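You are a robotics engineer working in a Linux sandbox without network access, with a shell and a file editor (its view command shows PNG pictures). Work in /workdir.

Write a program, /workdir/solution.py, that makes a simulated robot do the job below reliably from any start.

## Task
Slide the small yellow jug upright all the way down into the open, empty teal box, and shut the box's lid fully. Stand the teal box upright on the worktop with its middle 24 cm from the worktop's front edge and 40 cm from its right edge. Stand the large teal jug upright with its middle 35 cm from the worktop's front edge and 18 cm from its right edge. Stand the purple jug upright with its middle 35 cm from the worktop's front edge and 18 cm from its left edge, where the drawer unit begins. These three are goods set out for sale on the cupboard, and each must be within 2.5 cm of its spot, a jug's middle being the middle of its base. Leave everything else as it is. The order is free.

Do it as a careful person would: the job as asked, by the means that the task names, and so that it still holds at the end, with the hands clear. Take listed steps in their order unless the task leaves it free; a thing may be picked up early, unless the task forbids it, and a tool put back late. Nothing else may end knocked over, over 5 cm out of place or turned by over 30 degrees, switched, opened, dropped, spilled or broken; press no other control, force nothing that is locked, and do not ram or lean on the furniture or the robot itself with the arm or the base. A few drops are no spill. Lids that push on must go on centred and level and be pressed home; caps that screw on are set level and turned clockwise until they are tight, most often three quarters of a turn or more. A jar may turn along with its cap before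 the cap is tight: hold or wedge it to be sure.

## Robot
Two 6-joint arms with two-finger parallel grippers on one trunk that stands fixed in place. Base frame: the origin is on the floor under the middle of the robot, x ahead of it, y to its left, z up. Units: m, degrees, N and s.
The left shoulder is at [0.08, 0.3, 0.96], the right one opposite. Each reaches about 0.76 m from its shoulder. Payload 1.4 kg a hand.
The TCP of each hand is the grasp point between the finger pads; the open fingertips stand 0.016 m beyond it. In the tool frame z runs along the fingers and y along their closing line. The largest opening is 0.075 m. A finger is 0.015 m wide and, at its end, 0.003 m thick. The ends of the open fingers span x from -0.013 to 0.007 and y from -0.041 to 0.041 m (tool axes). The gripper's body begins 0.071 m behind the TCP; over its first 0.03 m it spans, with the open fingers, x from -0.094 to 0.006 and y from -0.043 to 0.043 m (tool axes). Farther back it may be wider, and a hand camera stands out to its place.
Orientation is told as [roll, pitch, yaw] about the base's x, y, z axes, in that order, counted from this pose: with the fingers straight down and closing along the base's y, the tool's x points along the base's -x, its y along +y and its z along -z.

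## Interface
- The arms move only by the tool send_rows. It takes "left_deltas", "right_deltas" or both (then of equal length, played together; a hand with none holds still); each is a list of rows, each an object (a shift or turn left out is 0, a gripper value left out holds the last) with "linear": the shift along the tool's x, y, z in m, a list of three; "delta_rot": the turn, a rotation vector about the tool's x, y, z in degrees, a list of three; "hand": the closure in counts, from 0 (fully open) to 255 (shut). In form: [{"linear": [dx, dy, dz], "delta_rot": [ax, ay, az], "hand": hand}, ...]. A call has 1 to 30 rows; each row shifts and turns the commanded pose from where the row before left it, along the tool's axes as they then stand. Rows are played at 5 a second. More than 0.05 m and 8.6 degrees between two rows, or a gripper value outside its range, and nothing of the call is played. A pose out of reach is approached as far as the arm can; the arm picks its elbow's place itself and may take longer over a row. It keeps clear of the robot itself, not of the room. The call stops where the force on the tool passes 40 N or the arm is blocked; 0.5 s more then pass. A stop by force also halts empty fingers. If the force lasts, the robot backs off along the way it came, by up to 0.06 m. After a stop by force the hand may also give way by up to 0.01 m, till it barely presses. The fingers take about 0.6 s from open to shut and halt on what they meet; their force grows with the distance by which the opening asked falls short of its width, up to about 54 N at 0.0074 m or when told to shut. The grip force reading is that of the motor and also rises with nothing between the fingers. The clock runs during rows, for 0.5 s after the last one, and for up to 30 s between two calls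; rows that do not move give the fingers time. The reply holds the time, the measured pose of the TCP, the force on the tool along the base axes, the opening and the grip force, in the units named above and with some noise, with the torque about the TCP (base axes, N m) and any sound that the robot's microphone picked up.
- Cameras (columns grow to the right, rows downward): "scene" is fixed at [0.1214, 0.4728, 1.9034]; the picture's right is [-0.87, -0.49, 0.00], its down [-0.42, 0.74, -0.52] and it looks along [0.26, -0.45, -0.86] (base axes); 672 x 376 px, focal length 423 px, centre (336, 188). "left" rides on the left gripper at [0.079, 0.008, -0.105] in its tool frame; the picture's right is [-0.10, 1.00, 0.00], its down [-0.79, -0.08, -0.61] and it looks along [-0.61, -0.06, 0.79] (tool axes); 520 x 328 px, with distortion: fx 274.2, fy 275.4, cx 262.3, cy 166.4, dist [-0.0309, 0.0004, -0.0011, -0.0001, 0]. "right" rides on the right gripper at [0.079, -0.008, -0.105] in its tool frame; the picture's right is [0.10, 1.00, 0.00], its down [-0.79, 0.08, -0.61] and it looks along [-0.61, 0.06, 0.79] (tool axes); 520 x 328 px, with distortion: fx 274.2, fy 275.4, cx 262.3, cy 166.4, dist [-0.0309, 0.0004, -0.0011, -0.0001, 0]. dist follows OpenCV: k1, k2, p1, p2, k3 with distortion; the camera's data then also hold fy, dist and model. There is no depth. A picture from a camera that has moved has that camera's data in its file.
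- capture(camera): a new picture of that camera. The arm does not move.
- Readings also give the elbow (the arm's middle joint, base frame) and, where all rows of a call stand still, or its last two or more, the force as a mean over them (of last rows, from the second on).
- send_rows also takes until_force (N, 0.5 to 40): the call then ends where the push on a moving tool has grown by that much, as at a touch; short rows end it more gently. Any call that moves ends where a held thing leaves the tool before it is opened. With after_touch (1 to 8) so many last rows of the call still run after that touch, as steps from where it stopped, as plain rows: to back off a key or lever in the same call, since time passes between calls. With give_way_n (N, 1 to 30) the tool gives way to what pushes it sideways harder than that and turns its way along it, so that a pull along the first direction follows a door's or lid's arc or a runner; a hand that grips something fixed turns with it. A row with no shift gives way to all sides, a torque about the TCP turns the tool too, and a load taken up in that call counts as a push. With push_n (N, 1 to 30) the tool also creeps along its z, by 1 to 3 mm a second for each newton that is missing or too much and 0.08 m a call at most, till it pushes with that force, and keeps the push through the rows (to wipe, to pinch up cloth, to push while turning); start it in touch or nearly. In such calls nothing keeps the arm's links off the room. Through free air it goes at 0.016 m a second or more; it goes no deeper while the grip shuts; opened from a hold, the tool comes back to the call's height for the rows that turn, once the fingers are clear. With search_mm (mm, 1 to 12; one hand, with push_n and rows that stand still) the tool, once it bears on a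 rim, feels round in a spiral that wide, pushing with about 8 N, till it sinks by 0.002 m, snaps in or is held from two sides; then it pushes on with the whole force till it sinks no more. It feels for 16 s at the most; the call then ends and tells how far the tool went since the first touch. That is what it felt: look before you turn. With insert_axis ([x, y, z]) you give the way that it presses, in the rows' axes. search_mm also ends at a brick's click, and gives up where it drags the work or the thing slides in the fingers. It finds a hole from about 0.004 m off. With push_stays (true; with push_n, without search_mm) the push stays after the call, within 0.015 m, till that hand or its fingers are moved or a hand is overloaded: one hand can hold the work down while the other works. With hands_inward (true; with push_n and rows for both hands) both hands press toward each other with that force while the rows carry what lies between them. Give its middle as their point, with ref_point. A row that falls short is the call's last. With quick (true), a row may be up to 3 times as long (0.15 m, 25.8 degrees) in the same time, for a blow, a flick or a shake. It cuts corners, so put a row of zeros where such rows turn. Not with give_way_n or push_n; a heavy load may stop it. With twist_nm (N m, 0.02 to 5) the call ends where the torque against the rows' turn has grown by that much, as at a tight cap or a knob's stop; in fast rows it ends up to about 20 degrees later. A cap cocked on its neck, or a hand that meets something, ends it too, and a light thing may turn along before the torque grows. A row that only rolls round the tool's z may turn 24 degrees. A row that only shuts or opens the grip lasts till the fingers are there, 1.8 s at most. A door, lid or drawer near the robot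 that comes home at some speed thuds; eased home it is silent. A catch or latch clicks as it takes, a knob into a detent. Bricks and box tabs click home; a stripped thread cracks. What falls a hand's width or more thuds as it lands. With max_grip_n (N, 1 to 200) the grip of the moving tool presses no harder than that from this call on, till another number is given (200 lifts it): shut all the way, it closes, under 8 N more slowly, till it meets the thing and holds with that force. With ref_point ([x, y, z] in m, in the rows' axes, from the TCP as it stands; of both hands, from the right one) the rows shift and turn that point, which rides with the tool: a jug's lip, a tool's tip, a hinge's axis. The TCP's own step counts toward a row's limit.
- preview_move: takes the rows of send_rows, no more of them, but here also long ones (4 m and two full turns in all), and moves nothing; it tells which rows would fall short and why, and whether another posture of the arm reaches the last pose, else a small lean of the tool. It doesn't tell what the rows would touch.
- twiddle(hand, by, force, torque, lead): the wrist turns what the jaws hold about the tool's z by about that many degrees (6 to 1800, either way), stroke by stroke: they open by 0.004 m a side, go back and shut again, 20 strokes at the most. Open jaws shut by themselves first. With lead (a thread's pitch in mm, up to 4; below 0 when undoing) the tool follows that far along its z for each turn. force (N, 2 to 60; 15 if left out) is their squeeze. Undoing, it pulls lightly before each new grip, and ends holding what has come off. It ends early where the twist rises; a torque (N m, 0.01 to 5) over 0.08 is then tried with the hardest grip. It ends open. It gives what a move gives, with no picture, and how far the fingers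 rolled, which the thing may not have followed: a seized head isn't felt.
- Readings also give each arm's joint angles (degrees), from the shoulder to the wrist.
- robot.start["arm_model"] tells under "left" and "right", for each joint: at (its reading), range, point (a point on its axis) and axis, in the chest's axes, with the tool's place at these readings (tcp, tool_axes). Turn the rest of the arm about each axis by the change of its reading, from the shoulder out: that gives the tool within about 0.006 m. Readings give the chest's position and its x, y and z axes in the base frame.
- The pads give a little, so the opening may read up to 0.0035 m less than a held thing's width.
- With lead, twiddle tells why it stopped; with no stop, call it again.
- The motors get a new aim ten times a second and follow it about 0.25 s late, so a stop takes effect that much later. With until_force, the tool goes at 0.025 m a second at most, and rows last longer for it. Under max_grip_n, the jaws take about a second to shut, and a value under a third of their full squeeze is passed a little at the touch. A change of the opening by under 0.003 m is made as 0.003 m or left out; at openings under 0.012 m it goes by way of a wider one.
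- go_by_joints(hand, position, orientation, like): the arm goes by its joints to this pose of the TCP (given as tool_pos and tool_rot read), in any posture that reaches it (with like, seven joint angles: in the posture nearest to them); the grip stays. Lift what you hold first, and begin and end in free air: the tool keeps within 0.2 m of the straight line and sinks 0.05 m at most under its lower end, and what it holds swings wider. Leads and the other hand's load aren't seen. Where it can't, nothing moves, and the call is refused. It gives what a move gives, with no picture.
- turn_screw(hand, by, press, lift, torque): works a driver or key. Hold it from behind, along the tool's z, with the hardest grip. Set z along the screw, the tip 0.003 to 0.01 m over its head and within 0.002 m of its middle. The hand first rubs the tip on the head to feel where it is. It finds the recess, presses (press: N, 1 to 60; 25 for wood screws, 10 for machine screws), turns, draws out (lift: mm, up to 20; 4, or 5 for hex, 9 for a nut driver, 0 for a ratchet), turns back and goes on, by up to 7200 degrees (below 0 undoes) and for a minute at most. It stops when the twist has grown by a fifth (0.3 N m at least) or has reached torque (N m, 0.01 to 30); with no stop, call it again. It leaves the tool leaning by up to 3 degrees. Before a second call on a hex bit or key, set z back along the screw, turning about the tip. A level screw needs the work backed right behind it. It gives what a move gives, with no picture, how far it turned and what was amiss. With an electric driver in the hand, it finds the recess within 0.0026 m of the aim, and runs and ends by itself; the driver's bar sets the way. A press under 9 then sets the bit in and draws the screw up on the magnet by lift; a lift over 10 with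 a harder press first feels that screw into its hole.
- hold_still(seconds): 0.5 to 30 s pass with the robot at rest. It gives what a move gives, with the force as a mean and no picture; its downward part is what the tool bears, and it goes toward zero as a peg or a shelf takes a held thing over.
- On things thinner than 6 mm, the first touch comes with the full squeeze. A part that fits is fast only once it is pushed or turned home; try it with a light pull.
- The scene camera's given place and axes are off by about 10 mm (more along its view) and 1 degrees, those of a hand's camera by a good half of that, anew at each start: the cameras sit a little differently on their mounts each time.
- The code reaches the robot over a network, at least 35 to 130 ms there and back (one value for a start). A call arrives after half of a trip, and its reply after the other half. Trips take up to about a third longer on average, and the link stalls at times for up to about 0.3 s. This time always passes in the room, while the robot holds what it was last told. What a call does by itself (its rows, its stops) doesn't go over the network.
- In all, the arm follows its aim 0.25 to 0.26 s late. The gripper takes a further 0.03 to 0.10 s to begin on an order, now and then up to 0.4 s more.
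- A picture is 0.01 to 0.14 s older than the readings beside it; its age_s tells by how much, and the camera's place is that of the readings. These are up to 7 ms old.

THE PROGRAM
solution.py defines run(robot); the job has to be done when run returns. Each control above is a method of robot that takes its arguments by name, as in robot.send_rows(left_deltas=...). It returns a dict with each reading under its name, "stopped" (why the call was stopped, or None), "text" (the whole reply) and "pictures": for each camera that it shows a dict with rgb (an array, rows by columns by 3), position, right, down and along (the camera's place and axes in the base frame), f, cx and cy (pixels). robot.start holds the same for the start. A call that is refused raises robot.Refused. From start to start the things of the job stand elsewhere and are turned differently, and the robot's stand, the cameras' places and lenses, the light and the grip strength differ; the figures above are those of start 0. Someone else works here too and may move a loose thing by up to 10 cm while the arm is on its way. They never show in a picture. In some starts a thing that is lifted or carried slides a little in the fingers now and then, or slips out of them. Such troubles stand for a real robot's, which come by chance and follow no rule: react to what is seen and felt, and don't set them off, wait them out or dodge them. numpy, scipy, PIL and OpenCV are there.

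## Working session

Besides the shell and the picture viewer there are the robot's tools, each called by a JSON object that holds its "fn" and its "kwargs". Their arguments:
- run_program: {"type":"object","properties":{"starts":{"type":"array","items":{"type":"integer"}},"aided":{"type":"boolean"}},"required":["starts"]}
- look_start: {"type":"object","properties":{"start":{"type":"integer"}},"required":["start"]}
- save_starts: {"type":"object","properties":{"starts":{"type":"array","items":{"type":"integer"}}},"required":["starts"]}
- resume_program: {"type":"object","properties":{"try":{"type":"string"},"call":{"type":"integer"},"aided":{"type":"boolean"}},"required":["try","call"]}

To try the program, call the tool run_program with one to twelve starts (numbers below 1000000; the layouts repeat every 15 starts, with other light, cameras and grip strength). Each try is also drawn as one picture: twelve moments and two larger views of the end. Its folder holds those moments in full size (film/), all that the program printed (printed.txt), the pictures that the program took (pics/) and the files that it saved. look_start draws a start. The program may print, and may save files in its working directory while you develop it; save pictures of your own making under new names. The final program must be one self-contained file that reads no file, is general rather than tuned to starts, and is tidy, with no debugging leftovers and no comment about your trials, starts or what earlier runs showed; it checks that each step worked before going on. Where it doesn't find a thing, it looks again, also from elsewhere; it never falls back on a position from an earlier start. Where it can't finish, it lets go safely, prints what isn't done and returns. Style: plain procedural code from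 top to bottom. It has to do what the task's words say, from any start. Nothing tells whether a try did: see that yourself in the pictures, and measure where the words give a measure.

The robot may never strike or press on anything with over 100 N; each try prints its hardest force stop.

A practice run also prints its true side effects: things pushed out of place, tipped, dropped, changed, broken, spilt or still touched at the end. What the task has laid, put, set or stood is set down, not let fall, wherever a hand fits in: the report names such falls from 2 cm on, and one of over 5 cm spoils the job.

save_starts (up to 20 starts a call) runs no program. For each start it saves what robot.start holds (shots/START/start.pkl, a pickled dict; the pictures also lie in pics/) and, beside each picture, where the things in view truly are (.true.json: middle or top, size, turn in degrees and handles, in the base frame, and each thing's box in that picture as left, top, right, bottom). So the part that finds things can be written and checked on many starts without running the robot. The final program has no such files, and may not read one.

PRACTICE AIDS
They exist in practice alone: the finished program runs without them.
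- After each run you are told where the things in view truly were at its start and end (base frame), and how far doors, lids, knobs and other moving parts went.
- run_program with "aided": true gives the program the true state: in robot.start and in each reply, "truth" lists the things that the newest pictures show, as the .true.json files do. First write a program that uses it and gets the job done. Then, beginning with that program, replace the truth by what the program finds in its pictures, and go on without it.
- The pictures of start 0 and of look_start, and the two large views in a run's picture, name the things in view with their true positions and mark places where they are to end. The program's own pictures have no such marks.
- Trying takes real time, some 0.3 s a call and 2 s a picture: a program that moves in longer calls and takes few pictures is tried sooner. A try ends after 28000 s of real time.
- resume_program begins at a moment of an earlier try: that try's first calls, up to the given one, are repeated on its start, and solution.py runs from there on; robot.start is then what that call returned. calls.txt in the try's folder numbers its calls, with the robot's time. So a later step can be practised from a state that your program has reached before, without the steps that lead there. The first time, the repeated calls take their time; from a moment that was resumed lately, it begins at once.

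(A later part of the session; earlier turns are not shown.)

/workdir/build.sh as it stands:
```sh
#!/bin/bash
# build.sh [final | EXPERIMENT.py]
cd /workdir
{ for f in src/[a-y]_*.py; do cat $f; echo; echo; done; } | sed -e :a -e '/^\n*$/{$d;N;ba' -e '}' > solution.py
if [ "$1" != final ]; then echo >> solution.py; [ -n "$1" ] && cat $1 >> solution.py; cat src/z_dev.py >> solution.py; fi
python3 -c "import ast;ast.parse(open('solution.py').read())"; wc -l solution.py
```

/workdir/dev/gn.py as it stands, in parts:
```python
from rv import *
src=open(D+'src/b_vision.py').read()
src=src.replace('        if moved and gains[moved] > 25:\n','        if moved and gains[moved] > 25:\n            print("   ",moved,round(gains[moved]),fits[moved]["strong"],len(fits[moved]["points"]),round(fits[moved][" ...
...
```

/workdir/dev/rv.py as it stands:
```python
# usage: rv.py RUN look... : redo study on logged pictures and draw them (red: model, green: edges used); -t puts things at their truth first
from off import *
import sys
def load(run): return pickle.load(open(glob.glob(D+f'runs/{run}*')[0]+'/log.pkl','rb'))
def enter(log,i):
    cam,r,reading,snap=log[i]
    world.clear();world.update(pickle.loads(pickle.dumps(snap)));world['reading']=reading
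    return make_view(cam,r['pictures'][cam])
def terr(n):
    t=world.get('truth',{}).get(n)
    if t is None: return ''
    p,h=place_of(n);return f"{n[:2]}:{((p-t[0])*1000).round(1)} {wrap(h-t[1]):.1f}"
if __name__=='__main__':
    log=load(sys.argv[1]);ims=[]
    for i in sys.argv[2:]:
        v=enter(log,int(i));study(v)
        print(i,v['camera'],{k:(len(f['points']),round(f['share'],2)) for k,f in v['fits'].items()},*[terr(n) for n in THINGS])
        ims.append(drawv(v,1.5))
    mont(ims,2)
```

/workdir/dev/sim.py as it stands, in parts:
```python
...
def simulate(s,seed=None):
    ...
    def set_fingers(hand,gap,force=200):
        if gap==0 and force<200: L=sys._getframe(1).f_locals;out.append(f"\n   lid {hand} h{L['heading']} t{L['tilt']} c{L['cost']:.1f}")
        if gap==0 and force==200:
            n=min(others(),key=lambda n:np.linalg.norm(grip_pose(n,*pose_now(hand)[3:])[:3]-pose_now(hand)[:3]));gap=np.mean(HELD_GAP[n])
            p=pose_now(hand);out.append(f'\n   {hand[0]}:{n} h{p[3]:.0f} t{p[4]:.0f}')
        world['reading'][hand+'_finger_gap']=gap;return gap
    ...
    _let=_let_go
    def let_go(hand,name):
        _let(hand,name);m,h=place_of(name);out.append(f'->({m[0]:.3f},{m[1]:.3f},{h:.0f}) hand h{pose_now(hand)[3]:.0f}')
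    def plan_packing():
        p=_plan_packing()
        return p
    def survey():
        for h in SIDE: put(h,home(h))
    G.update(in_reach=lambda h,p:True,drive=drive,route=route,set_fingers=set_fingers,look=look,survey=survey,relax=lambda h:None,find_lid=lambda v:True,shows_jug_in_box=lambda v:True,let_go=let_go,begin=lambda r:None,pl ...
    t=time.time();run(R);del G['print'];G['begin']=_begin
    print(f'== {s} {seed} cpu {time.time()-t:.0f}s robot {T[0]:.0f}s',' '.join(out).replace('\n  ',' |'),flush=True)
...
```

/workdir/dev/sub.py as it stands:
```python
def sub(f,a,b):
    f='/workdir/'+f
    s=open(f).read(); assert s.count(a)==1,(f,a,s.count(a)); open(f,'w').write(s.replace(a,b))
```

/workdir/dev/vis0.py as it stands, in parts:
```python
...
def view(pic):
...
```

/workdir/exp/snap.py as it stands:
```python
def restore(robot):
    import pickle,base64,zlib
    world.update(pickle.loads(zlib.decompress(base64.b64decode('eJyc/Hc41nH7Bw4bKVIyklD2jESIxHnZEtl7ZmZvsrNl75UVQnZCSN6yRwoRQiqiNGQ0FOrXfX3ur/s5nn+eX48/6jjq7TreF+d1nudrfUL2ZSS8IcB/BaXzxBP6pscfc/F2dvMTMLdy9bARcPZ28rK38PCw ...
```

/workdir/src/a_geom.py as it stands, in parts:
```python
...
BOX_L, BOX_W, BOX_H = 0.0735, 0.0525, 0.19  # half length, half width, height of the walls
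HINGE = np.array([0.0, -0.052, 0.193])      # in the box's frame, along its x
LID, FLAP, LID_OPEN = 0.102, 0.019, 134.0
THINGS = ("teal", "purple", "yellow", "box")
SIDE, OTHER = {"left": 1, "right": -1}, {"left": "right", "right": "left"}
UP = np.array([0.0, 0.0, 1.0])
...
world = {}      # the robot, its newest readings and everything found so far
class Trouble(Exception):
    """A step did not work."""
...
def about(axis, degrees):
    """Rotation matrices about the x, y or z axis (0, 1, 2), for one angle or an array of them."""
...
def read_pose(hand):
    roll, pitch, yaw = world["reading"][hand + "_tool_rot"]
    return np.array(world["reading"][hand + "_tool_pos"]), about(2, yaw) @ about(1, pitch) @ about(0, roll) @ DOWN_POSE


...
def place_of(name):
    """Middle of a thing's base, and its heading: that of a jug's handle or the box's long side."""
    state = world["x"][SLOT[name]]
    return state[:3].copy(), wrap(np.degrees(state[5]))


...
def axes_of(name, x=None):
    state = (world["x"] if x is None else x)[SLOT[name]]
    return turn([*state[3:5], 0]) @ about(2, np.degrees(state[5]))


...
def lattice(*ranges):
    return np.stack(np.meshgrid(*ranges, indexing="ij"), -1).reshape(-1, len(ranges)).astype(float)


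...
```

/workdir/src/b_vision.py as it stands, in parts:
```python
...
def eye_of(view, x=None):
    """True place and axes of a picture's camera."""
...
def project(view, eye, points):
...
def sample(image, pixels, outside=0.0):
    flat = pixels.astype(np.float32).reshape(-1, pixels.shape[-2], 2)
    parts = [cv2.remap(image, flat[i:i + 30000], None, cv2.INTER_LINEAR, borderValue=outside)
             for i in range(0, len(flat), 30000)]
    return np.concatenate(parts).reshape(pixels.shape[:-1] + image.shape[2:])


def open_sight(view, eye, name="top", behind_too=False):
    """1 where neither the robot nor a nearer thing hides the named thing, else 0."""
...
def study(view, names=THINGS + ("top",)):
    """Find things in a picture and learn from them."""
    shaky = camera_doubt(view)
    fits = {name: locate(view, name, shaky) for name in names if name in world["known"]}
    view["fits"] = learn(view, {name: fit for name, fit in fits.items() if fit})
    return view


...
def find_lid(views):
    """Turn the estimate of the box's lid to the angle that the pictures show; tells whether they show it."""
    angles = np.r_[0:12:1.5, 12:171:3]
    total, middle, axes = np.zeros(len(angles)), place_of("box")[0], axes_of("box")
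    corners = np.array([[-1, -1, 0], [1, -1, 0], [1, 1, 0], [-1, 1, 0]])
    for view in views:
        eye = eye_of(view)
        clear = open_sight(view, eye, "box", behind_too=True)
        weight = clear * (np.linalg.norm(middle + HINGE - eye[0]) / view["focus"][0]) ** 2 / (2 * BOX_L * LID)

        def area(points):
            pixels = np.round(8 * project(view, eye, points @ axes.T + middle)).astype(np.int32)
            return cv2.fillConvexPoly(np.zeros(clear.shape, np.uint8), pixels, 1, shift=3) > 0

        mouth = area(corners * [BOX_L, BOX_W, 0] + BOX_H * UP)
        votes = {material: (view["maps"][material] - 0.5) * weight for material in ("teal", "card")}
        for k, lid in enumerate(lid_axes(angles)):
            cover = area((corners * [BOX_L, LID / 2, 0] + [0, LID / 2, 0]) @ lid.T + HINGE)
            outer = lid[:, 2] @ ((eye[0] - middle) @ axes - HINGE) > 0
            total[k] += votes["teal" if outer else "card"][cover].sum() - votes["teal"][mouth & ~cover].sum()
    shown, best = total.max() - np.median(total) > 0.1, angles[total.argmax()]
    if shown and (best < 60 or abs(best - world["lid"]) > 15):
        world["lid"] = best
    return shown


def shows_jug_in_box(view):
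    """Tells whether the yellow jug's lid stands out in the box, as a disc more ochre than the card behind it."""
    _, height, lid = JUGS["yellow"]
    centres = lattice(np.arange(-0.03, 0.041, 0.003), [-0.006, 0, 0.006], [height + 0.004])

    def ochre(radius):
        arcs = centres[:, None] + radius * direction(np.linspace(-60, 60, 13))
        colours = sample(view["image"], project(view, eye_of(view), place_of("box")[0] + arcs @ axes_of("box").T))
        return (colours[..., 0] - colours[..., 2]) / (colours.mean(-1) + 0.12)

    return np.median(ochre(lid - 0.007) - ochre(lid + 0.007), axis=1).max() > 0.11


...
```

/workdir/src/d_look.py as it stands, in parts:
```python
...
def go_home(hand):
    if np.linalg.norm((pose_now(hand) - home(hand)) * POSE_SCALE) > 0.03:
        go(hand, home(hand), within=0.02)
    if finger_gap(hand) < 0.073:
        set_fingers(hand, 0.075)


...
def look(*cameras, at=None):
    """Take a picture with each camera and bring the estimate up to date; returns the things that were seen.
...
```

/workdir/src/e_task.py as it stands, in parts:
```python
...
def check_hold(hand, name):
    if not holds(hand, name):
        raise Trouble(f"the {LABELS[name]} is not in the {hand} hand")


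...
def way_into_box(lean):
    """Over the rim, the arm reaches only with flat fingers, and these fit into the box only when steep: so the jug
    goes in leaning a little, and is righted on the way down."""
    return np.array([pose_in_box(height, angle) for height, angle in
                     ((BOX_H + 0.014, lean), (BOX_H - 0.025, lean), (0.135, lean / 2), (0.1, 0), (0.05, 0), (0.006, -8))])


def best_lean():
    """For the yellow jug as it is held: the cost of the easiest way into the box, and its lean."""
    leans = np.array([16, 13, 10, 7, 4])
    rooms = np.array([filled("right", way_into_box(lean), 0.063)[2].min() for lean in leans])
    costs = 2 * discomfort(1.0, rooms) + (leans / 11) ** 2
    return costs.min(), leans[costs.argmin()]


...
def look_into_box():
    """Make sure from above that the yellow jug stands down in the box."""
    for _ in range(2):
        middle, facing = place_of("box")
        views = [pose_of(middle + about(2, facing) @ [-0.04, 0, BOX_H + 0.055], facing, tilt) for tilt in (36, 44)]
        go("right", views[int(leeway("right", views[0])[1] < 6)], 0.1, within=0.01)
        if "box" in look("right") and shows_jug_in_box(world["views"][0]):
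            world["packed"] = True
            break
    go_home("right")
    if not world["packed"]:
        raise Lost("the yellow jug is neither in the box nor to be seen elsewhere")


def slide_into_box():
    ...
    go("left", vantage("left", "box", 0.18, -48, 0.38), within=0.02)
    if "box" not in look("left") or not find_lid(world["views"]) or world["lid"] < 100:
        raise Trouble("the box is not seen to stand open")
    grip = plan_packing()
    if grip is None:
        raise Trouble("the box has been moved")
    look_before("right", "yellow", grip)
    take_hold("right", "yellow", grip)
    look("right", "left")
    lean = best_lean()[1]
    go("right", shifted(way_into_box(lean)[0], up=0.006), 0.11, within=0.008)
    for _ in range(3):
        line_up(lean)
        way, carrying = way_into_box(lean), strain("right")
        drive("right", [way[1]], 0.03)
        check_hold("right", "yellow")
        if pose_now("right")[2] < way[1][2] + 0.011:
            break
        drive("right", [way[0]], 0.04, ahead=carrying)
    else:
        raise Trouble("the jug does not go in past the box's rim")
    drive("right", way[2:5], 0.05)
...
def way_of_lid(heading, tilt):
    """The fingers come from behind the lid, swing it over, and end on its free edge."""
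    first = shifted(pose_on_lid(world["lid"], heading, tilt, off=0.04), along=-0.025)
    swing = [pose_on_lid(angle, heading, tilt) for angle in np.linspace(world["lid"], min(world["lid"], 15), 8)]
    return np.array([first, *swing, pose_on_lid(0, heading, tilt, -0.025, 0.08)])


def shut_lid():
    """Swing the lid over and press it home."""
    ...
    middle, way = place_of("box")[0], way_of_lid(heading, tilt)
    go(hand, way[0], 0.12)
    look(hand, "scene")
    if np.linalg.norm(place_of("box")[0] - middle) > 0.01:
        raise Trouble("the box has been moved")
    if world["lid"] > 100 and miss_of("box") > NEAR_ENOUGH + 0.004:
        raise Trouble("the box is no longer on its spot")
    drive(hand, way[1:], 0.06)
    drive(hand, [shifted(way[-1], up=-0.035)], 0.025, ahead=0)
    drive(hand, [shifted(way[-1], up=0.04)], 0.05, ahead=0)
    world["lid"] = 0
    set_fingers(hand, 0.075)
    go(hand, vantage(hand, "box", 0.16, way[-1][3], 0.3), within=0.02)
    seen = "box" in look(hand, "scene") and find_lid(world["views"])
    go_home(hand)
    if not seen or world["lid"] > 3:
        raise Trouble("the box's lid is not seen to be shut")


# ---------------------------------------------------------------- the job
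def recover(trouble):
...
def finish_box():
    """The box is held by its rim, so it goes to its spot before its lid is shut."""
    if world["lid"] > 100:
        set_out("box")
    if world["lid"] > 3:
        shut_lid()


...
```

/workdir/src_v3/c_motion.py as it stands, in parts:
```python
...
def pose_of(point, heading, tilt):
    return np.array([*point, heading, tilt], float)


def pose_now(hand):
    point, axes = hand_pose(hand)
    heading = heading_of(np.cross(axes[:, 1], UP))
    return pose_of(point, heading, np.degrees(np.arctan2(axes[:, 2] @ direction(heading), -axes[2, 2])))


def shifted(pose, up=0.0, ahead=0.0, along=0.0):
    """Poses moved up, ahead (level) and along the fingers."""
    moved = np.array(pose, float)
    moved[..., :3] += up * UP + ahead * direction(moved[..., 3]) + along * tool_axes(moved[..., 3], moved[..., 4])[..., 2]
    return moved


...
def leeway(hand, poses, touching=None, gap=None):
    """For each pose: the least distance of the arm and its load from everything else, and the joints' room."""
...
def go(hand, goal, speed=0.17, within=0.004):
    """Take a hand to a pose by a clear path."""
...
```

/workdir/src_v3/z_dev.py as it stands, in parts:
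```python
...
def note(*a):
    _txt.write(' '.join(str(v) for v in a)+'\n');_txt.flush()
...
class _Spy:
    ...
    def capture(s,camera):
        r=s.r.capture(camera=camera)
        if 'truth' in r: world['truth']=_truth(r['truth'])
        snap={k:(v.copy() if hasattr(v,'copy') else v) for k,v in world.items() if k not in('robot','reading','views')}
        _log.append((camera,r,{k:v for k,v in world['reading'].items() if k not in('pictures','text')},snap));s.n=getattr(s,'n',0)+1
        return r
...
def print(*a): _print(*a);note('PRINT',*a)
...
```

```bash
cd /workdir/dev && python3 - <<'EOF'
from sub import sub
E='src/e_task.py'
sub(E,'''    look("right", "left")
    lean = best_lean()[1]
    go("right", shifted(way_into_box(lean)[0], up=0.006), 0.11, within=0.008)
''','''    look("right", "left")
    lean = best_lean()[1]
    go("right", shifted(pose_now("right"), up=0.055), 0.06, within=0.02)
    check_hold("right", "yellow")
    go("right", shifted(way_into_box(lean)[0], up=0.006), 0.11, within=0.008)
''')
sub(E,'''        views = [pose_of(middle + about(2, facing) @ [-0.04, 0, BOX_H + 0.055], facing, tilt) for tilt in (36, 44)]
        go("right", views[int(leeway("right", views[0])[1] < 6)], 0.1, within=0.01)
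''','''        steep, flat = (pose_of(middle + about(2, facing) @ [-0.04, 0, BOX_H + 0.055], facing, tilt) for tilt in (36, 44))
        go("right", steep if leeway("right", steep)[1] > 6 else flat, 0.1, within=0.01)
''')
EOF
cd .. && cat > exp/drop.py <<'EOF'
# forced losses of the yellow jug, chosen by the start's worktop: low lift, high carry, in the box
import sys as _sys
_dr=drive;_armed=[1]
def drive(hand,path,*a,**k):
    if _armed and 'yellow' in world['held'] and any(f.name=='slide_into_box' for f in _tb.extract_stack()[-4:]) and not any(f.name=='move' for f in _tb.extract_stack()):
        mode={0:0,6:1,8:2}.get(int(round(-(place_of('top')[0][1]+0.4)/0.05))*6 if place_of('top')[0][1]>-0.475 else 8)
        z0,z1=pose_now(hand)[2],path[-1][2]
        cut=None
        if mode==0 and z0<1.05 and z1>1.07: cut=[shifted(pose_now(hand),up=0.025)]
        if mode==1 and z0<1.15 and z1>1.2: cut=[shifted(pose_now(hand),up=0.06)]
        if mode==2 and z0>1.15 and z1<1.1: cut=list(path[:2])
        if cut:
            _armed.pop();_dr(hand,cut,*a,**k);set_fingers(hand,0.075);set_fingers(hand,0);print('FORCED LOSS',mode);world['command'][hand]=read_pose(hand);return False
    return _dr(hand,path,*a,**k)
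EOF
./build.sh exp/drop.py
```

```text
1694 solution.py
```

{"fn": "run_program", "kwargs": {"starts": [233,227,229]}}

```text
start 233: the program ran to its end; ended at 288 s after 206 calls; force stops 0; side effects: none; picture: runs/022_start233/film.png
truly, at the start (base frame, m): small vacuum jug middle [0.538, -0.128, 0.945], turned -31.0 degrees; small jug box middle [0.52, 0.069, 0.966], turned -180.0 degrees; store cupboard worktop top [0.648, 0.0, 0.87], turned -90.0 degrees; small jug box lid middle [0.52, -0.019, 1.103], turned to 133.6 degrees (shut 0.0, open 170.0); large vacuum jug middle [0.455, -0.335, 0.972], turned -180.0 degrees; medium vacuum jug middle [0.498, 0.263, 0.957], turned -180.0 degrees; medium jug lid middle [0.514, 0.263, 1.04], turned 180.0 degrees; large jug lid middle [0.471, -0.335, 1.07], turned 180.0 degrees; small jug lid middle [0.524, -0.12, 1.015], turned -31.0 degrees; right store cupboard door middle [0.397, -0.199, 0.491], turned to 0.0 degrees (shut 0.0, open 108.0); left store cupboard door middle [0.397, 0.199, 0.491], turned to 0.0 degrees (shut 0.0, open 108.0)
truly, at the end (base frame, m): small jug box middle [0.607, -0.007, 0.966], turned -175.0 degrees; small jug box lid middle [0.607, -0.006, 1.061], turned to -0.0 degrees (shut 0.0, open 170.0); large vacuum jug middle [0.699, -0.223, 0.972], turned -168.0 degrees; medium vacuum jug middle [0.697, 0.221, 0.957], turned -177.0 degrees
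truly, parts that move: small jug box lid turns from 0 (shut) to 170 (open) degrees: 133.6 at the start, -0 to 170 on the way, -0 at the end; right store cupboard door turns from 0 (shut) to 108 (open) degrees: 0 at the start, 0 to 0 on the way, 0 at the end; left store cupboard door turns from 0 (shut) to 108 (open) degrees: 0 at the start, 0 to 0 on the way, 0 at the end
FORCED LOSS 0
Trouble: the yellow jug is not in the right hand.
Done.

start 227: the program ran to its end; ended at 447 s after 338 calls; force stops 0; side effects: none; picture: runs/022_start227/film.png
truly, at the start (base frame, m): small vacuum jug middle [0.552, -0.159, 0.945], turned 60.0 degrees; small jug box middle [0.589, 0.091, 0.966], turned -180.0 degrees; small jug box lid middle [0.589, 0.003, 1.103], turned to 133.6 degrees (shut 0.0, open 170.0); large vacuum jug middle [0.474, -0.399, 0.972], turned -180.0 degrees; medium vacuum jug middle [0.495, 0.299, 0.957], turned -180.0 degrees; medium jug lid middle [0.511, 0.299, 1.04], turned 180.0 degrees; large jug lid middle [0.49, -0.399, 1.07], turned 180.0 degrees; small jug lid middle [0.544, -0.173, 1.015], turned 60.0 degrees; right store cupboard door middle [0.397, -0.249, 0.491], turned to 0.0 degrees (shut 0.0, open 108.0); left store cupboard door middle [0.397, 0.149, 0.491], turned to 0.0 degrees (shut 0.0, open 108.0)
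truly, at the end (base frame, m): small vacuum jug middle [-0.79, -0.253, 0.033], turned 100.0 degrees; small jug box middle [0.451, -0.126, 0.966], turned 179.0 degrees; store cupboard worktop top [0.648, -0.05, 0.87], turned -90.0 degrees; small jug box lid middle [0.45, -0.212, 1.105], turned to 131.7 degrees (shut 0.0, open 170.0); large vacuum jug middle [0.699, -0.276, 0.972], turned -172.0 degrees; medium vacuum jug middle [0.7, 0.175, 0.957], turned -178.0 degrees
truly, parts that move: small jug box lid turns from 0 (shut) to 170 (open) degrees: 133.6 at the start, 131.7 to 133.6 on the way, 131.7 at the end; right store cupboard door turns from 0 (shut) to 108 (open) degrees: 0 at the start, 0 to 0 on the way, 0 at the end; left store cupboard door turns from 0 (shut) to 108 (open) degrees: 0 at the start, 0 to 0 on the way, 0 at the end
FORCED LOSS 1
Trouble: the right hand was stopped on its way.
Trouble: the yellow jug is neither in the box nor to be seen elsewhere.
Trouble: the yellow jug is neither in the box nor to be seen elsewhere.
Trouble: the yellow jug is neither in the box nor to be seen elsewhere.
Trouble: the yellow jug is neither in the box nor to be seen elsewhere.
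Trouble: the yellow jug is neither in the box nor to be seen elsewhere.
Trouble: the yellow jug is neither in the box nor to be seen elsewhere.
Trouble: the yellow jug is neither in the box nor to be seen elsewhere.
Not done: the yellow jug is not in the box; the box's lid is not shut; the box is 17.1 cm from its spot.

start 229: the program ran to its end; ended at 252 s after 185 calls; force stops 0; side effects: none; picture: runs/022_start229/film.png
truly, at the start (base frame, m): small vacuum jug middle [0.563, -0.234, 0.945], turned 2.0 degrees; small jug box middle [0.595, -0.031, 0.966], turned -180.0 degrees; store cupboard worktop top [0.648, -0.1, 0.87], turned -90.0 degrees; small jug box lid middle [0.595, -0.119, 1.103], turned to 133.6 degrees (shut 0.0, open 170.0); large vacuum jug middle [0.483, -0.457, 0.972], turned -180.0 degrees; medium vacuum jug middle [0.461, 0.248, 0.957], turned -180.0 degrees; medium jug lid middle [0.477, 0.248, 1.04], turned 180.0 degrees; small jug lid middle [0.547, -0.235, 1.015], turned 2.0 degrees; large jug lid middle [0.499, -0.457, 1.07], turned 180.0 degrees; top supply unit drawer middle [0.582, 0.62, 0.744], slid to 0.0 (shut 0.0, open 0.445); right store cupboard door middle [0.397, -0.299, 0.491], turned to 0.0 degrees (shut 0.0, open 108.0); microfibre cloth middle [0.647, 0.621, 0.873], its own corners [[0.824, 0.464, 0.873], [0.803, 0.786, 0.875], [0.48, 0.772, 0.873], [0.501, 0.45, 0.875]], 100% lying open
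truly, at the end (base frame, m): small jug box middle [0.607, -0.099, 0.966], turned -176.0 degrees; small jug box lid middle [0.607, -0.098, 1.063], turned to 1.9 degrees (shut 0.0, open 170.0); large vacuum jug middle [0.702, -0.327, 0.972], turned -166.0 degrees; medium vacuum jug middle [0.699, 0.122, 0.957], turned -178.0 degrees
truly, parts that move: small jug box lid turns from 0 (shut) to 170 (open) degrees: 133.6 at the start, 1.9 to 133.6 on the way, 1.9 at the end; top supply unit drawer slides from 0 (shut) to 445 (open) mm: 0 at the start, 0 to 0 on the way, 0 at the end; right store cupboard door turns from 0 (shut) to 108 (open) degrees: 0 at the start, 0 to 0 on the way, 0 at the end
FORCED LOSS 2
Done.
```

```bash
cd /workdir && tail -22 runs/022_start229/log.txt | cut -c1-150; for r in runs/02[012]_start2*; do grep -E " g0.0/.* " $r/log.txt | grep -E "[rl](9|10|11|12) " | tail -1 | cut -c1-110 | sed "s|^|${r: -3}|"; done
```

```text
LOOK 37 r te46/81 bo67/93 to67/100 | bo(0.602,-0.103,0.870,5,t0)
LOOK 38 s te80/85 pu62/79 to102/98 |
  #167 t224 r10 (0.415,-0.130,1.056,7.9,41.4) F-3,-3,-3 g74.9/0  S0.1,1.0,-0.2,0.4,0.1,0.1
LOOK 39 r te63/70 pu28/72 bo60/95 to23/96 |
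  #169 t230 r3 (0.418,-0.128,1.059,7.9,41.6) F-2,-2,-2 g0.0/0  S0.1,0.4,0.7,0.2,0.0,0.1
  #170 t233 r11 (0.549,-0.240,1.097,19.2,70.4) F-5,2,-1 g0.0/0  S-0.2,0.9,0.5,0.3,-0.1,-0.9
  #171 t234 r1 (0.551,-0.242,1.091,19.0,69.8) F-4,1,-2 g0.0/0  S-0.2,0.8,0.3,0.6,-0.2,-1.5
LOOK 40 r te30/56 |
LOOK 41 s te79/84 pu63/81 to73/89 |
  #174 t239 r20 (0.578,-0.081,1.085,20.0,70.9) F-5,-3,-2 g0.0/0  S0.5,1.0,1.1,0.4,0.4,0.3
  #175 t242 r11 (0.583,-0.076,1.076,19.4,74.9) F1,-0,3 g0.0/0  S0.4,1.1,2.0,1.8,0.3,0.3
  #176 t244 r7 (0.577,-0.078,1.131,19.1,72.2) F-5,-3,-6 g0.0/0  S0.2,0.8,0.2,1.1,-0.1,0.0
  #177 t245 r3 (0.576,-0.078,1.133,19.1,72.0) F-5,-3,-4 g74.5/0  S0.2,0.7,0.9,0.5,-0.1,0.0
  #179 t247 r8 (0.458,-0.150,1.089,19.1,41.1) F-1,0,-2 g74.5/0  S-0.2,-0.4,0.5,1.0,-0.5,-0.6
LOOK 42 r te40/62 pu23/79 bo35/100 to18/100 |
LOOK 43 s te82/87 pu62/79 bo24/86 to78/85 |
  #182 t251 r10 (0.238,-0.297,1.118,12.3,33.5) F-0,1,0 g74.5/0  S-0.3,0.5,-0.4,1.4,0.3,-0.9
LOOK 44 s te82/87 pu61/78 bo25/89 to101/97 |
LOOK 45 l te39/68 pu74/79 bo52/87 to60/102 |
LOOK 46 r te50/91 bo42/88 to70/101 |
PRINT Done.
real 446.8775041103363
212  #158 t228 r11 (0.580,-0.025,1.074,15.1,74.8) F1,-1,4 g0.0/0  thud S0.2,1.3,1.2,2.5,0.1,0.3
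213  #157 t233 r10 (0.596,-0.023,1.074,21.1,76.1) F-3,-2,0 g0.0/35  thud S0.4,0.6,1.2,4.4,0.5,0.5
214  #154 t236 r11 (0.584,-0.072,1.073,20.6,75.3) F2,2,5 g0.0/29  thud S0.4,1.1,1.0,3.3,0.6,0.4
216  #157 t225 r12 (0.637,-0.075,1.074,21.3,75.3) F7,2,5 g0.0/0  thud S0.2,0.8,1.5,3.0,0.0,0.2
217  #154 t224 r11 (0.579,-0.021,1.073,24.6,75.4) F1,1,4 g0.0/0  thud S0.0,1.2,0.7,3.6,-0.0,0.4
218  #163 t238 r12 (0.583,0.024,1.073,17.2,74.2) F-1,-0,4 g0.0/0  thud S0.2,1.4,1.1,1.9,0.4,0.4
219  #155 t233 r11 (0.591,-0.070,1.073,17.4,75.2) F0,0,4 g0.0/24  thud S0.2,1.5,0.6,3.2,0.1,0.2
220  #163 t248 r11 (0.561,0.018,1.072,20.0,74.1) F0,-1,4 g0.0/0  thud S0.3,1.3,1.4,1.6,0.3,0.1
221  #158 t234 r11 (0.583,-0.067,1.073,16.9,75.0) F1,0,6 g0.0/25  S0.2,1.4,1.0,2.7,0.1,0.3
223  #195 t286 r11 (0.631,-0.024,1.073,26.7,75.7) F4,2,4 g0.0/0  thud S0.2,1.0,0.6,4.1,0.4,0.3
224  #212 t291 r11 (0.633,-0.024,1.074,25.2,75.4) F4,2,4 g0.0/31  thud S0.2,0.9,1.2,3.3,0.3,0.3
225  #210 t282 r11 (0.533,-0.023,1.073,16.1,74.9) F0,-0,4 g0.0/0  thud S0.3,1.7,0.8,2.7,0.2,0.6
226  #218 t290 r11 (0.583,0.028,1.074,19.1,74.8) F0,-1,5 g0.0/0  S0.1,1.0,1.6,2.4,-0.3,0.1
229  #175 t242 r11 (0.583,-0.076,1.076,19.4,74.9) F1,-0,3 g0.0/0  S0.4,1.1,2.0,1.8,0.3,0.3
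233  #197 t278 r12 (0.587,0.018,1.077,20.2,75.6) F3,2,4 g0.0/0  thud S-0.0,1.1,1.5,3.2,-0.5,1.0
```

```bash
cd /workdir/dev && cat > lidv.py <<'EOF'
from rv import *
ims=[]
for run in sys.argv[1:]:
    log=load(run)
    k=next(i for i,l in enumerate(log) if l[3]['lid']==0)
    for i in (k,k+1,len(log)-2):
        v=enter(log,i);eye=eye_of(v)
        c=project(v,eye,place_of('box')[0]+0.17*UP).astype(int)
        s=(75 if i==k else 45) if v['camera']!='scene' else 45
        im=np.pad(log[i][1]['pictures'][v['camera']]['rgb'],((200,200),(200,200),(0,0)))[c[1]+200-s:c[1]+200+s,c[0]+200-s:c[0]+200+s]
        im=cv2.resize(im,(400,400),interpolation=cv2.INTER_CUBIC)[...,::-1]
        ims.append(im if v['camera']=='scene' else im[::-1,::-1])
cv2.imwrite('/workdir/z.png',np.vstack([np.hstack(ims[i:i+3]) for i in range(0,len(ims),3)]))
EOF
OMP_NUM_THREADS=1 python3 lidv.py 022_start229 020_start214
```

```text
(no output)
```

View /workdir/z.png

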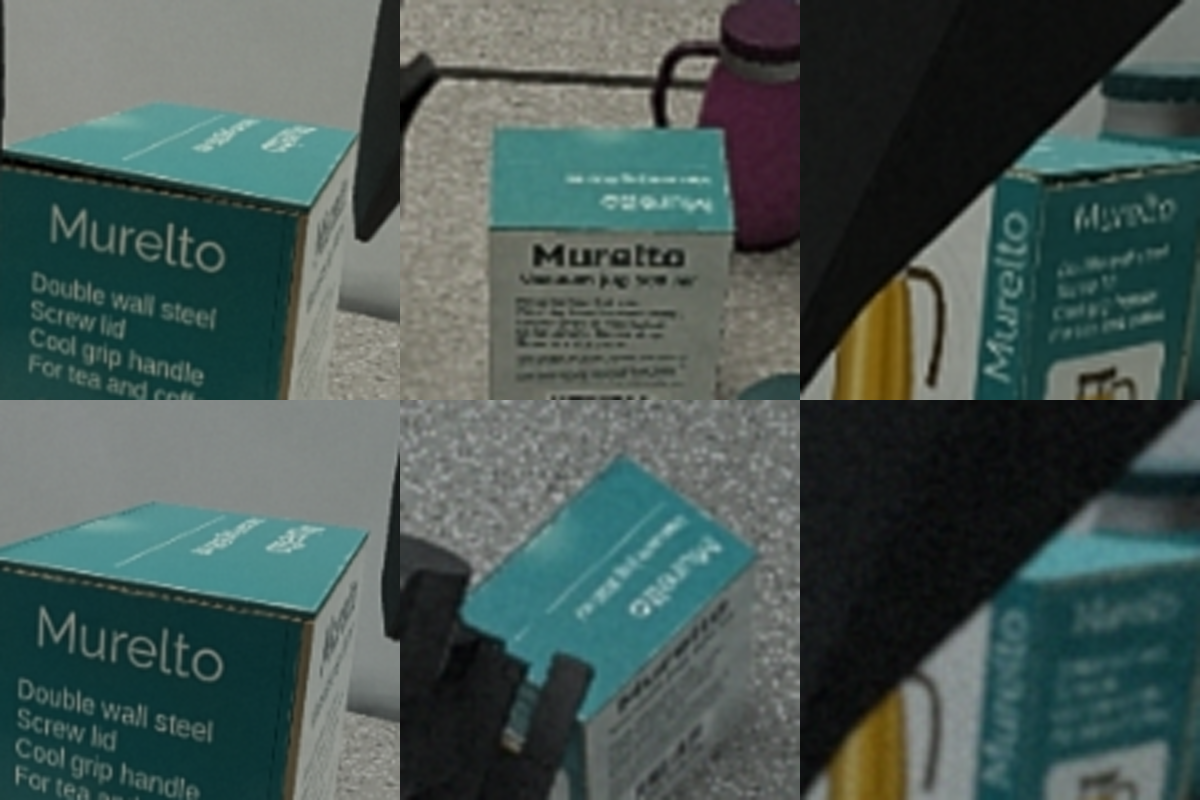

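```bash
cd /workdir/dev && cat > gap.py <<'EOF'
from rv import *
def gap(view):
    z=np.arange(-0.012,0.0121,0.0004)
    pts=lattice([-BOX_L],np.r_[np.linspace(-0.042,-0.022,8),np.linspace(0.022,0.042,8)],BOX_H+z).reshape(2,8,len(z),3)
    px=project(view,eye_of(view),place_of('box')[0]+pts@axes_of('box').T)
    g=sample(view['image'],px)[...,1].mean(1)
    wall=np.median(g[:,:12],axis=1,keepdims=True)
    dark=np.clip(1-g/wall,0,1)[:,12:].sum(1)*0.4
    free=sample(open_sight(view,eye_of(view),'box'),px).mean((1,2))
    return dark,free,(g/wall).min(1)
for a in sys.argv[1:]:
  for r in sorted(glob.glob(f'/workdir/runs/{a}*')):
    log=pickle.load(open(r+'/log.pkl','rb'))
    k=next((i for i,l in enumerate(log) if l[3]['lid']==0),None)
    if k is None: continue
    v=enter(log,k);study(v);d,f,m=gap(v)
    print(r[-3:],v['camera'][0],'box' in v['fits'],d.round(2),f.round(1),m.round(2),end=' | ')
EOF
OMP_NUM_THREADS=1 python3 gap.py 019 02 | sed 's/| /\n/g' | paste - - | cut -c1-150
```

```text
200 r True [0.02 0.53] [1. 1.] [0.99 0.9 ] 	201 r True [0.02 0.3 ] [1. 1.] [0.98 0.94] 
202 r True [0.  0.4] [1. 1.] [0.99 0.93] 	203 r True [0.02 0.44] [1. 1.] [0.99 0.91] 
204 r True [0.   0.54] [1. 1.] [0.99 0.9 ] 	205 r True [0.   0.32] [1. 1.] [0.99 0.93] 
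206 r True [0.   0.55] [1. 1.] [0.99 0.9 ] 	207 r True [0.03 0.36] [1. 1.] [0.99 0.93] 
208 r True [0.   0.38] [1. 1.] [0.99 0.92] 	209 r True [0.03 0.36] [1. 1.] [0.98 0.93] 
210 r True [0.02 0.33] [1. 1.] [0.99 0.93] 	211 r True [0.02 0.25] [1. 1.] [0.99 0.95] 
212 r True [0.01 0.39] [1. 1.] [0.99 0.92] 	213 r True [0.03 0.58] [1. 1.] [0.99 0.89] 
214 r True [0.01 0.47] [1. 1.] [0.99 0.91] 	215 r True [0.03 0.47] [1. 1.] [0.99 0.9 ] 
216 r True [0.03 0.54] [1. 1.] [0.99 0.9 ] 	217 r True [0.01 0.4 ] [1. 1.] [0.99 0.91] 
218 r True [0.04 0.3 ] [1. 1.] [0.98 0.94] 	219 r True [0.08 0.46] [1. 1.] [0.98 0.91] 
220 r True [0.01 0.41] [1. 1.] [0.99 0.92] 	221 r True [0.03 0.61] [1. 1.] [0.99 0.89] 
222 r True [0.02 0.71] [1. 1.] [0.98 0.88] 	223 r True [0.01 0.41] [1. 1.] [0.99 0.92] 
224 r True [0.   0.29] [1. 1.] [0.99 0.94] 	225 r True [0.02 0.65] [1. 1.] [0.99 0.89] 
226 r True [0.08 0.44] [1. 1.] [0.98 0.92] 	229 r True [0.22 2.47] [1. 1.] [0.88 0.25] 
233 r True [0.01 0.46] [1. 1.] [0.99 0.92] 	
```

```bash
cd /workdir/dev && python3 - <<'EOF'
from sub import sub
B='src/b_vision.py';E='src/e_task.py'
sub(B,'''    angles = np.r_[0:12:1.5, 12:171:3]
''','''    angles = np.r_[0, 6:171:3]
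''')
sub(B,'''    if shown and (best < 60 or abs(best - world["lid"]) > 15):
''','''    if shown and abs(best - world["lid"]) > (4 if best < 60 else 15):
''')
sub(B,'''def shows_jug_in_box(view):''','''def shows_slit(view):
    """Tells whether a dark slit shows between the box's near wall and the free end of its lid."""
    points = lattice([-BOX_L], np.linspace(0.022, 0.042, 8), BOX_H + np.arange(-0.012, 0.012, 0.0004))
    pixels = project(view, eye_of(view), place_of("box")[0] + points @ axes_of("box").T)
    green = sample(view["image"], pixels)[:, 1].reshape(8, -1).mean(0)
    return 0.0004 * np.sum(np.clip(1 - green[12:] / (np.median(green[:12]) + 1e-6), 0, 1)) > 0.0012


def shows_jug_in_box(view):''')
EOF
cd .. && python3 dev/snap.py runs/022_start229 41 && cat exp/snap.py > exp/press.py && cat >> exp/press.py <<'EOF'
def run(robot):
    restore(robot);hand='right';way=way_of_lid(15,70)
    drive(hand, way[1:], 0.06)
    for d in (0.035,0.045,0.055,0.065,0.075):
        drive(hand, [shifted(way[-1], up=-d)], 0.025, ahead=0)
        r=robot.hold_still(seconds=0.6);note('HOLD',d,r.get('right_mean force'))
    drive(hand, [shifted(way[-1], up=0.04)], 0.05, ahead=0)
    robot.capture(camera='scene')
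EOF
./build.sh exp/press.py
```

```text
scene None 233.6 50956
1699 solution.py
```

{"fn": "resume_program", "kwargs": {"try": "022_start229", "call": 173, "aided": true}}

```text
start 229: the program ran to its end; ended at 264 s after 13 calls; force stops 0; side effects: none; picture: runs/023_start229/film.png
truly, at the start (base frame, m): small vacuum jug middle [0.563, -0.234, 0.945], turned 2.0 degrees; small jug box middle [0.595, -0.031, 0.966], turned -180.0 degrees; store cupboard worktop top [0.648, -0.1, 0.87], turned -90.0 degrees; small jug box lid middle [0.595, -0.119, 1.103], turned to 133.6 degrees (shut 0.0, open 170.0); large vacuum jug middle [0.483, -0.457, 0.972], turned -180.0 degrees; medium vacuum jug middle [0.461, 0.248, 0.957], turned -180.0 degrees; medium jug lid middle [0.477, 0.248, 1.04], turned 180.0 degrees; small jug lid middle [0.547, -0.235, 1.015], turned 2.0 degrees; large jug lid middle [0.499, -0.457, 1.07], turned 180.0 degrees; top supply unit drawer middle [0.582, 0.62, 0.744], slid to 0.0 (shut 0.0, open 0.445); right store cupboard door middle [0.397, -0.299, 0.491], turned to 0.0 degrees (shut 0.0, open 108.0); microfibre cloth middle [0.647, 0.621, 0.873], its own corners [[0.824, 0.464, 0.873], [0.803, 0.786, 0.875], [0.48, 0.772, 0.873], [0.501, 0.45, 0.875]], 100% lying open
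truly, at the end (base frame, m): small jug box middle [0.607, -0.099, 0.966], turned -176.0 degrees; small jug box lid middle [0.607, -0.098, 1.061], turned to -0.0 degrees (shut 0.0, open 170.0); large vacuum jug middle [0.702, -0.327, 0.972], turned -166.0 degrees; medium vacuum jug middle [0.699, 0.122, 0.957], turned -178.0 degrees; medium jug lid middle [0.715, 0.123, 1.04], turned -178.0 degrees; large jug lid middle [0.717, -0.323, 1.07], turned -166.0 degrees
truly, parts that move: small jug box lid turns from 0 (shut) to 170 (open) degrees: 133.6 at the start, -0 to 133.6 on the way, -0 at the end; top supply unit drawer slides from 0 (shut) to 445 (open) mm: 0 at the start, 0 to 0 on the way, 0 at the end; right store cupboard door turns from 0 (shut) to 108 (open) degrees: 0 at the start, 0 to 0 on the way, 0 at the end
```

```bash
cd /workdir && cat $(ls -d runs/023*)/log.txt | cut -c1-230
```

```text
  #1 t239 r20 (0.578,-0.080,1.085,19.8,70.9) F-8,-5,-3 g0.0/0  T:pu(0.715,0.123,0.870,-178,t0) T:te(0.718,-0.323,0.870,-166,t0) T:bo(0.607,-0.099,0.870,4,t0) T:lid=7.3 S0.3,1.1,0.9,0.5,0.1,0.2
  #2 t241 r11 (0.584,-0.076,1.077,19.5,75.1) F1,-0,3 g0.0/0  T:lid=2.7 S0.4,1.1,2.1,1.9,0.4,0.4
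HOLD 0.035 [0.84, -0.07, 3.09]
  #4 t246 r12 (0.584,-0.074,1.072,19.3,75.9) F-1,-0,4 g0.0/0  S0.2,1.3,2.4,2.2,0.0,0.2
HOLD 0.045 [0.48, -0.43, 3.45]
  #6 t250 r13 (0.586,-0.073,1.072,19.2,77.6) F3,1,5 g0.0/0  S0.2,1.7,2.5,3.4,-0.1,0.2
HOLD 0.055 [0.86, 0.15, 4.33]
  #8 t255 r16 (0.588,-0.072,1.071,19.1,79.0) F1,-1,5 g0.0/0  S0.1,2.0,2.9,4.2,-0.4,0.1
HOLD 0.065 [-0.31, -0.42, 4.87]
  #10 t260 r19 (0.590,-0.070,1.069,19.2,80.7) F0,-1,7 g0.0/0  S-0.0,2.3,3.0,5.4,-0.4,0.1
HOLD 0.075 [-0.08, -0.51, 5.53]
  #12 t264 r9 (0.579,-0.076,1.125,18.9,71.5) F-3,-0,-4 g0.0/0  S0.0,0.0,0.6,0.9,-0.5,0.0
real 34.09103083610535
```

```bash
cd /workdir/dev && python3 - <<'EOF'
from sub import sub
E='src/e_task.py'
sub(E,'''    drive(hand, [shifted(way[-1], up=-0.035)], 0.025, ahead=0)
''','''    press = 0.1 if world["lid"] == AJAR else 0.065      # the soft arm presses about 1 N for each centimetre
    drive(hand, [shifted(way[-1], up=-press)], 0.02, ahead=0)
''')
sub(E,'''    seen = "box" in look(hand, "scene") and find_lid(world["views"])
    go_home(hand)
    if not seen or world["lid"] > 3:
        raise Trouble("the box's lid is not seen to be shut")
''','''    seen = "box" in look(hand, "scene") and find_lid(world["views"])
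    if world["lid"] == 0 and (not seen or shows_slit(world["views"][0])):
        world["lid"] = AJAR
    go_home(hand)
    if world["lid"] > 0:
        raise Trouble("the box's lid is not seen to be shut")
''')
sub(E,'''    if world["lid"] > 3:
        shut_lid()''','''    if world["lid"] > 0:
        shut_lid()''')
sub(E,'''    if world["lid"] > 3:
        faults''','''    if world["lid"] > 0:
        faults''')
sub('src/a_geom.py','''LID, FLAP, LID_OPEN = 0.102, 0.019, 134.0
''','''LID, FLAP = 0.102, 0.019
LID_OPEN, AJAR = 134.0, 2.0                 # angles of the lid
''')
s=open('sim.py').read()
s=s.replace("find_lid=lambda v:True,","find_lid=lambda v:True,shows_slit=lambda v:False,")
open('sim.py','w').write(s)
EOF
cd .. && sed -n '/^def shut_lid/,/^# ---/p' src/e_task.py
```

```text
def shut_lid():
    """Swing the lid over and press it home."""
    options = []
    for hand in SIDE:
        for heading, tilt in lattice([15, 5, 25, -10, 35], [55, 60, 65, 70, 45]):
            way = way_of_lid(heading, tilt)
            cost = discomfort(*leeway(hand, way[0], gap=0))
            world["known"].remove("box")
            cost += discomfort(*leeway(hand, way, gap=0)).max() + abs(heading - 15) / 30 + abs(tilt - 55) / 30
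            world["known"].add("box")
            options.append((cost, hand, heading, tilt))
    cost, hand, heading, tilt = min(options)
    if cost == np.inf:
        raise Trouble("the box's lid is out of reach")
    look_before(hand, "box", way_of_lid(heading, tilt)[0])
    set_fingers(hand, 0, 15)
    middle, way = place_of("box")[0], way_of_lid(heading, tilt)
    go(hand, way[0], 0.12)
    look(hand, "scene")
    if np.linalg.norm(place_of("box")[0] - middle) > 0.01:
        raise Trouble("the box has been moved")
    if world["lid"] > 100 and miss_of("box") > NEAR_ENOUGH + 0.004:
        raise Trouble("the box is no longer on its spot")
    drive(hand, way[1:], 0.06)
    press = 0.1 if world["lid"] == AJAR else 0.065      # the soft arm presses about 1 N for each centimetre
    drive(hand, [shifted(way[-1], up=-press)], 0.02, ahead=0)
    drive(hand, [shifted(way[-1], up=0.04)], 0.05, ahead=0)
    world["lid"] = 0
    set_fingers(hand, 0.075)
    go(hand, vantage(hand, "box", 0.16, way[-1][3], 0.3), within=0.02)
    seen = "box" in look(hand, "scene") and find_lid(world["views"])
    if world["lid"] == 0 and (not seen or shows_slit(world["views"][0])):
        world["lid"] = AJAR
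    go_home(hand)
    if world["lid"] > 0:
        raise Trouble("the box's lid is not seen to be shut")


# ---------------------------------------------------------------- the job
```

```bash
cd /workdir/dev && python3 - <<'EOF'
from sub import sub
E='src/e_task.py'
sub(E,'''    world["lid"] = 0
    set_fingers(hand, 0.075)
''','''    world["lid"] = AJAR
    set_fingers(hand, 0.075)
''')
sub(E,'''    if world["lid"] == 0 and (not seen or shows_slit(world["views"][0])):
        world["lid"] = AJAR
''','''    if seen and world["lid"] == AJAR and not shows_slit(world["views"][0]):
        world["lid"] = 0
''')
EOF
cd .. && ./build.sh && cd dev && (OMP_NUM_THREADS=1 nohup python3 sim.py $(for k in $(seq 1 45); do echo $((k%15)):$k; done) > /tmp/s1.txt 2>&1 &)
```

```text
1692 solution.py
```

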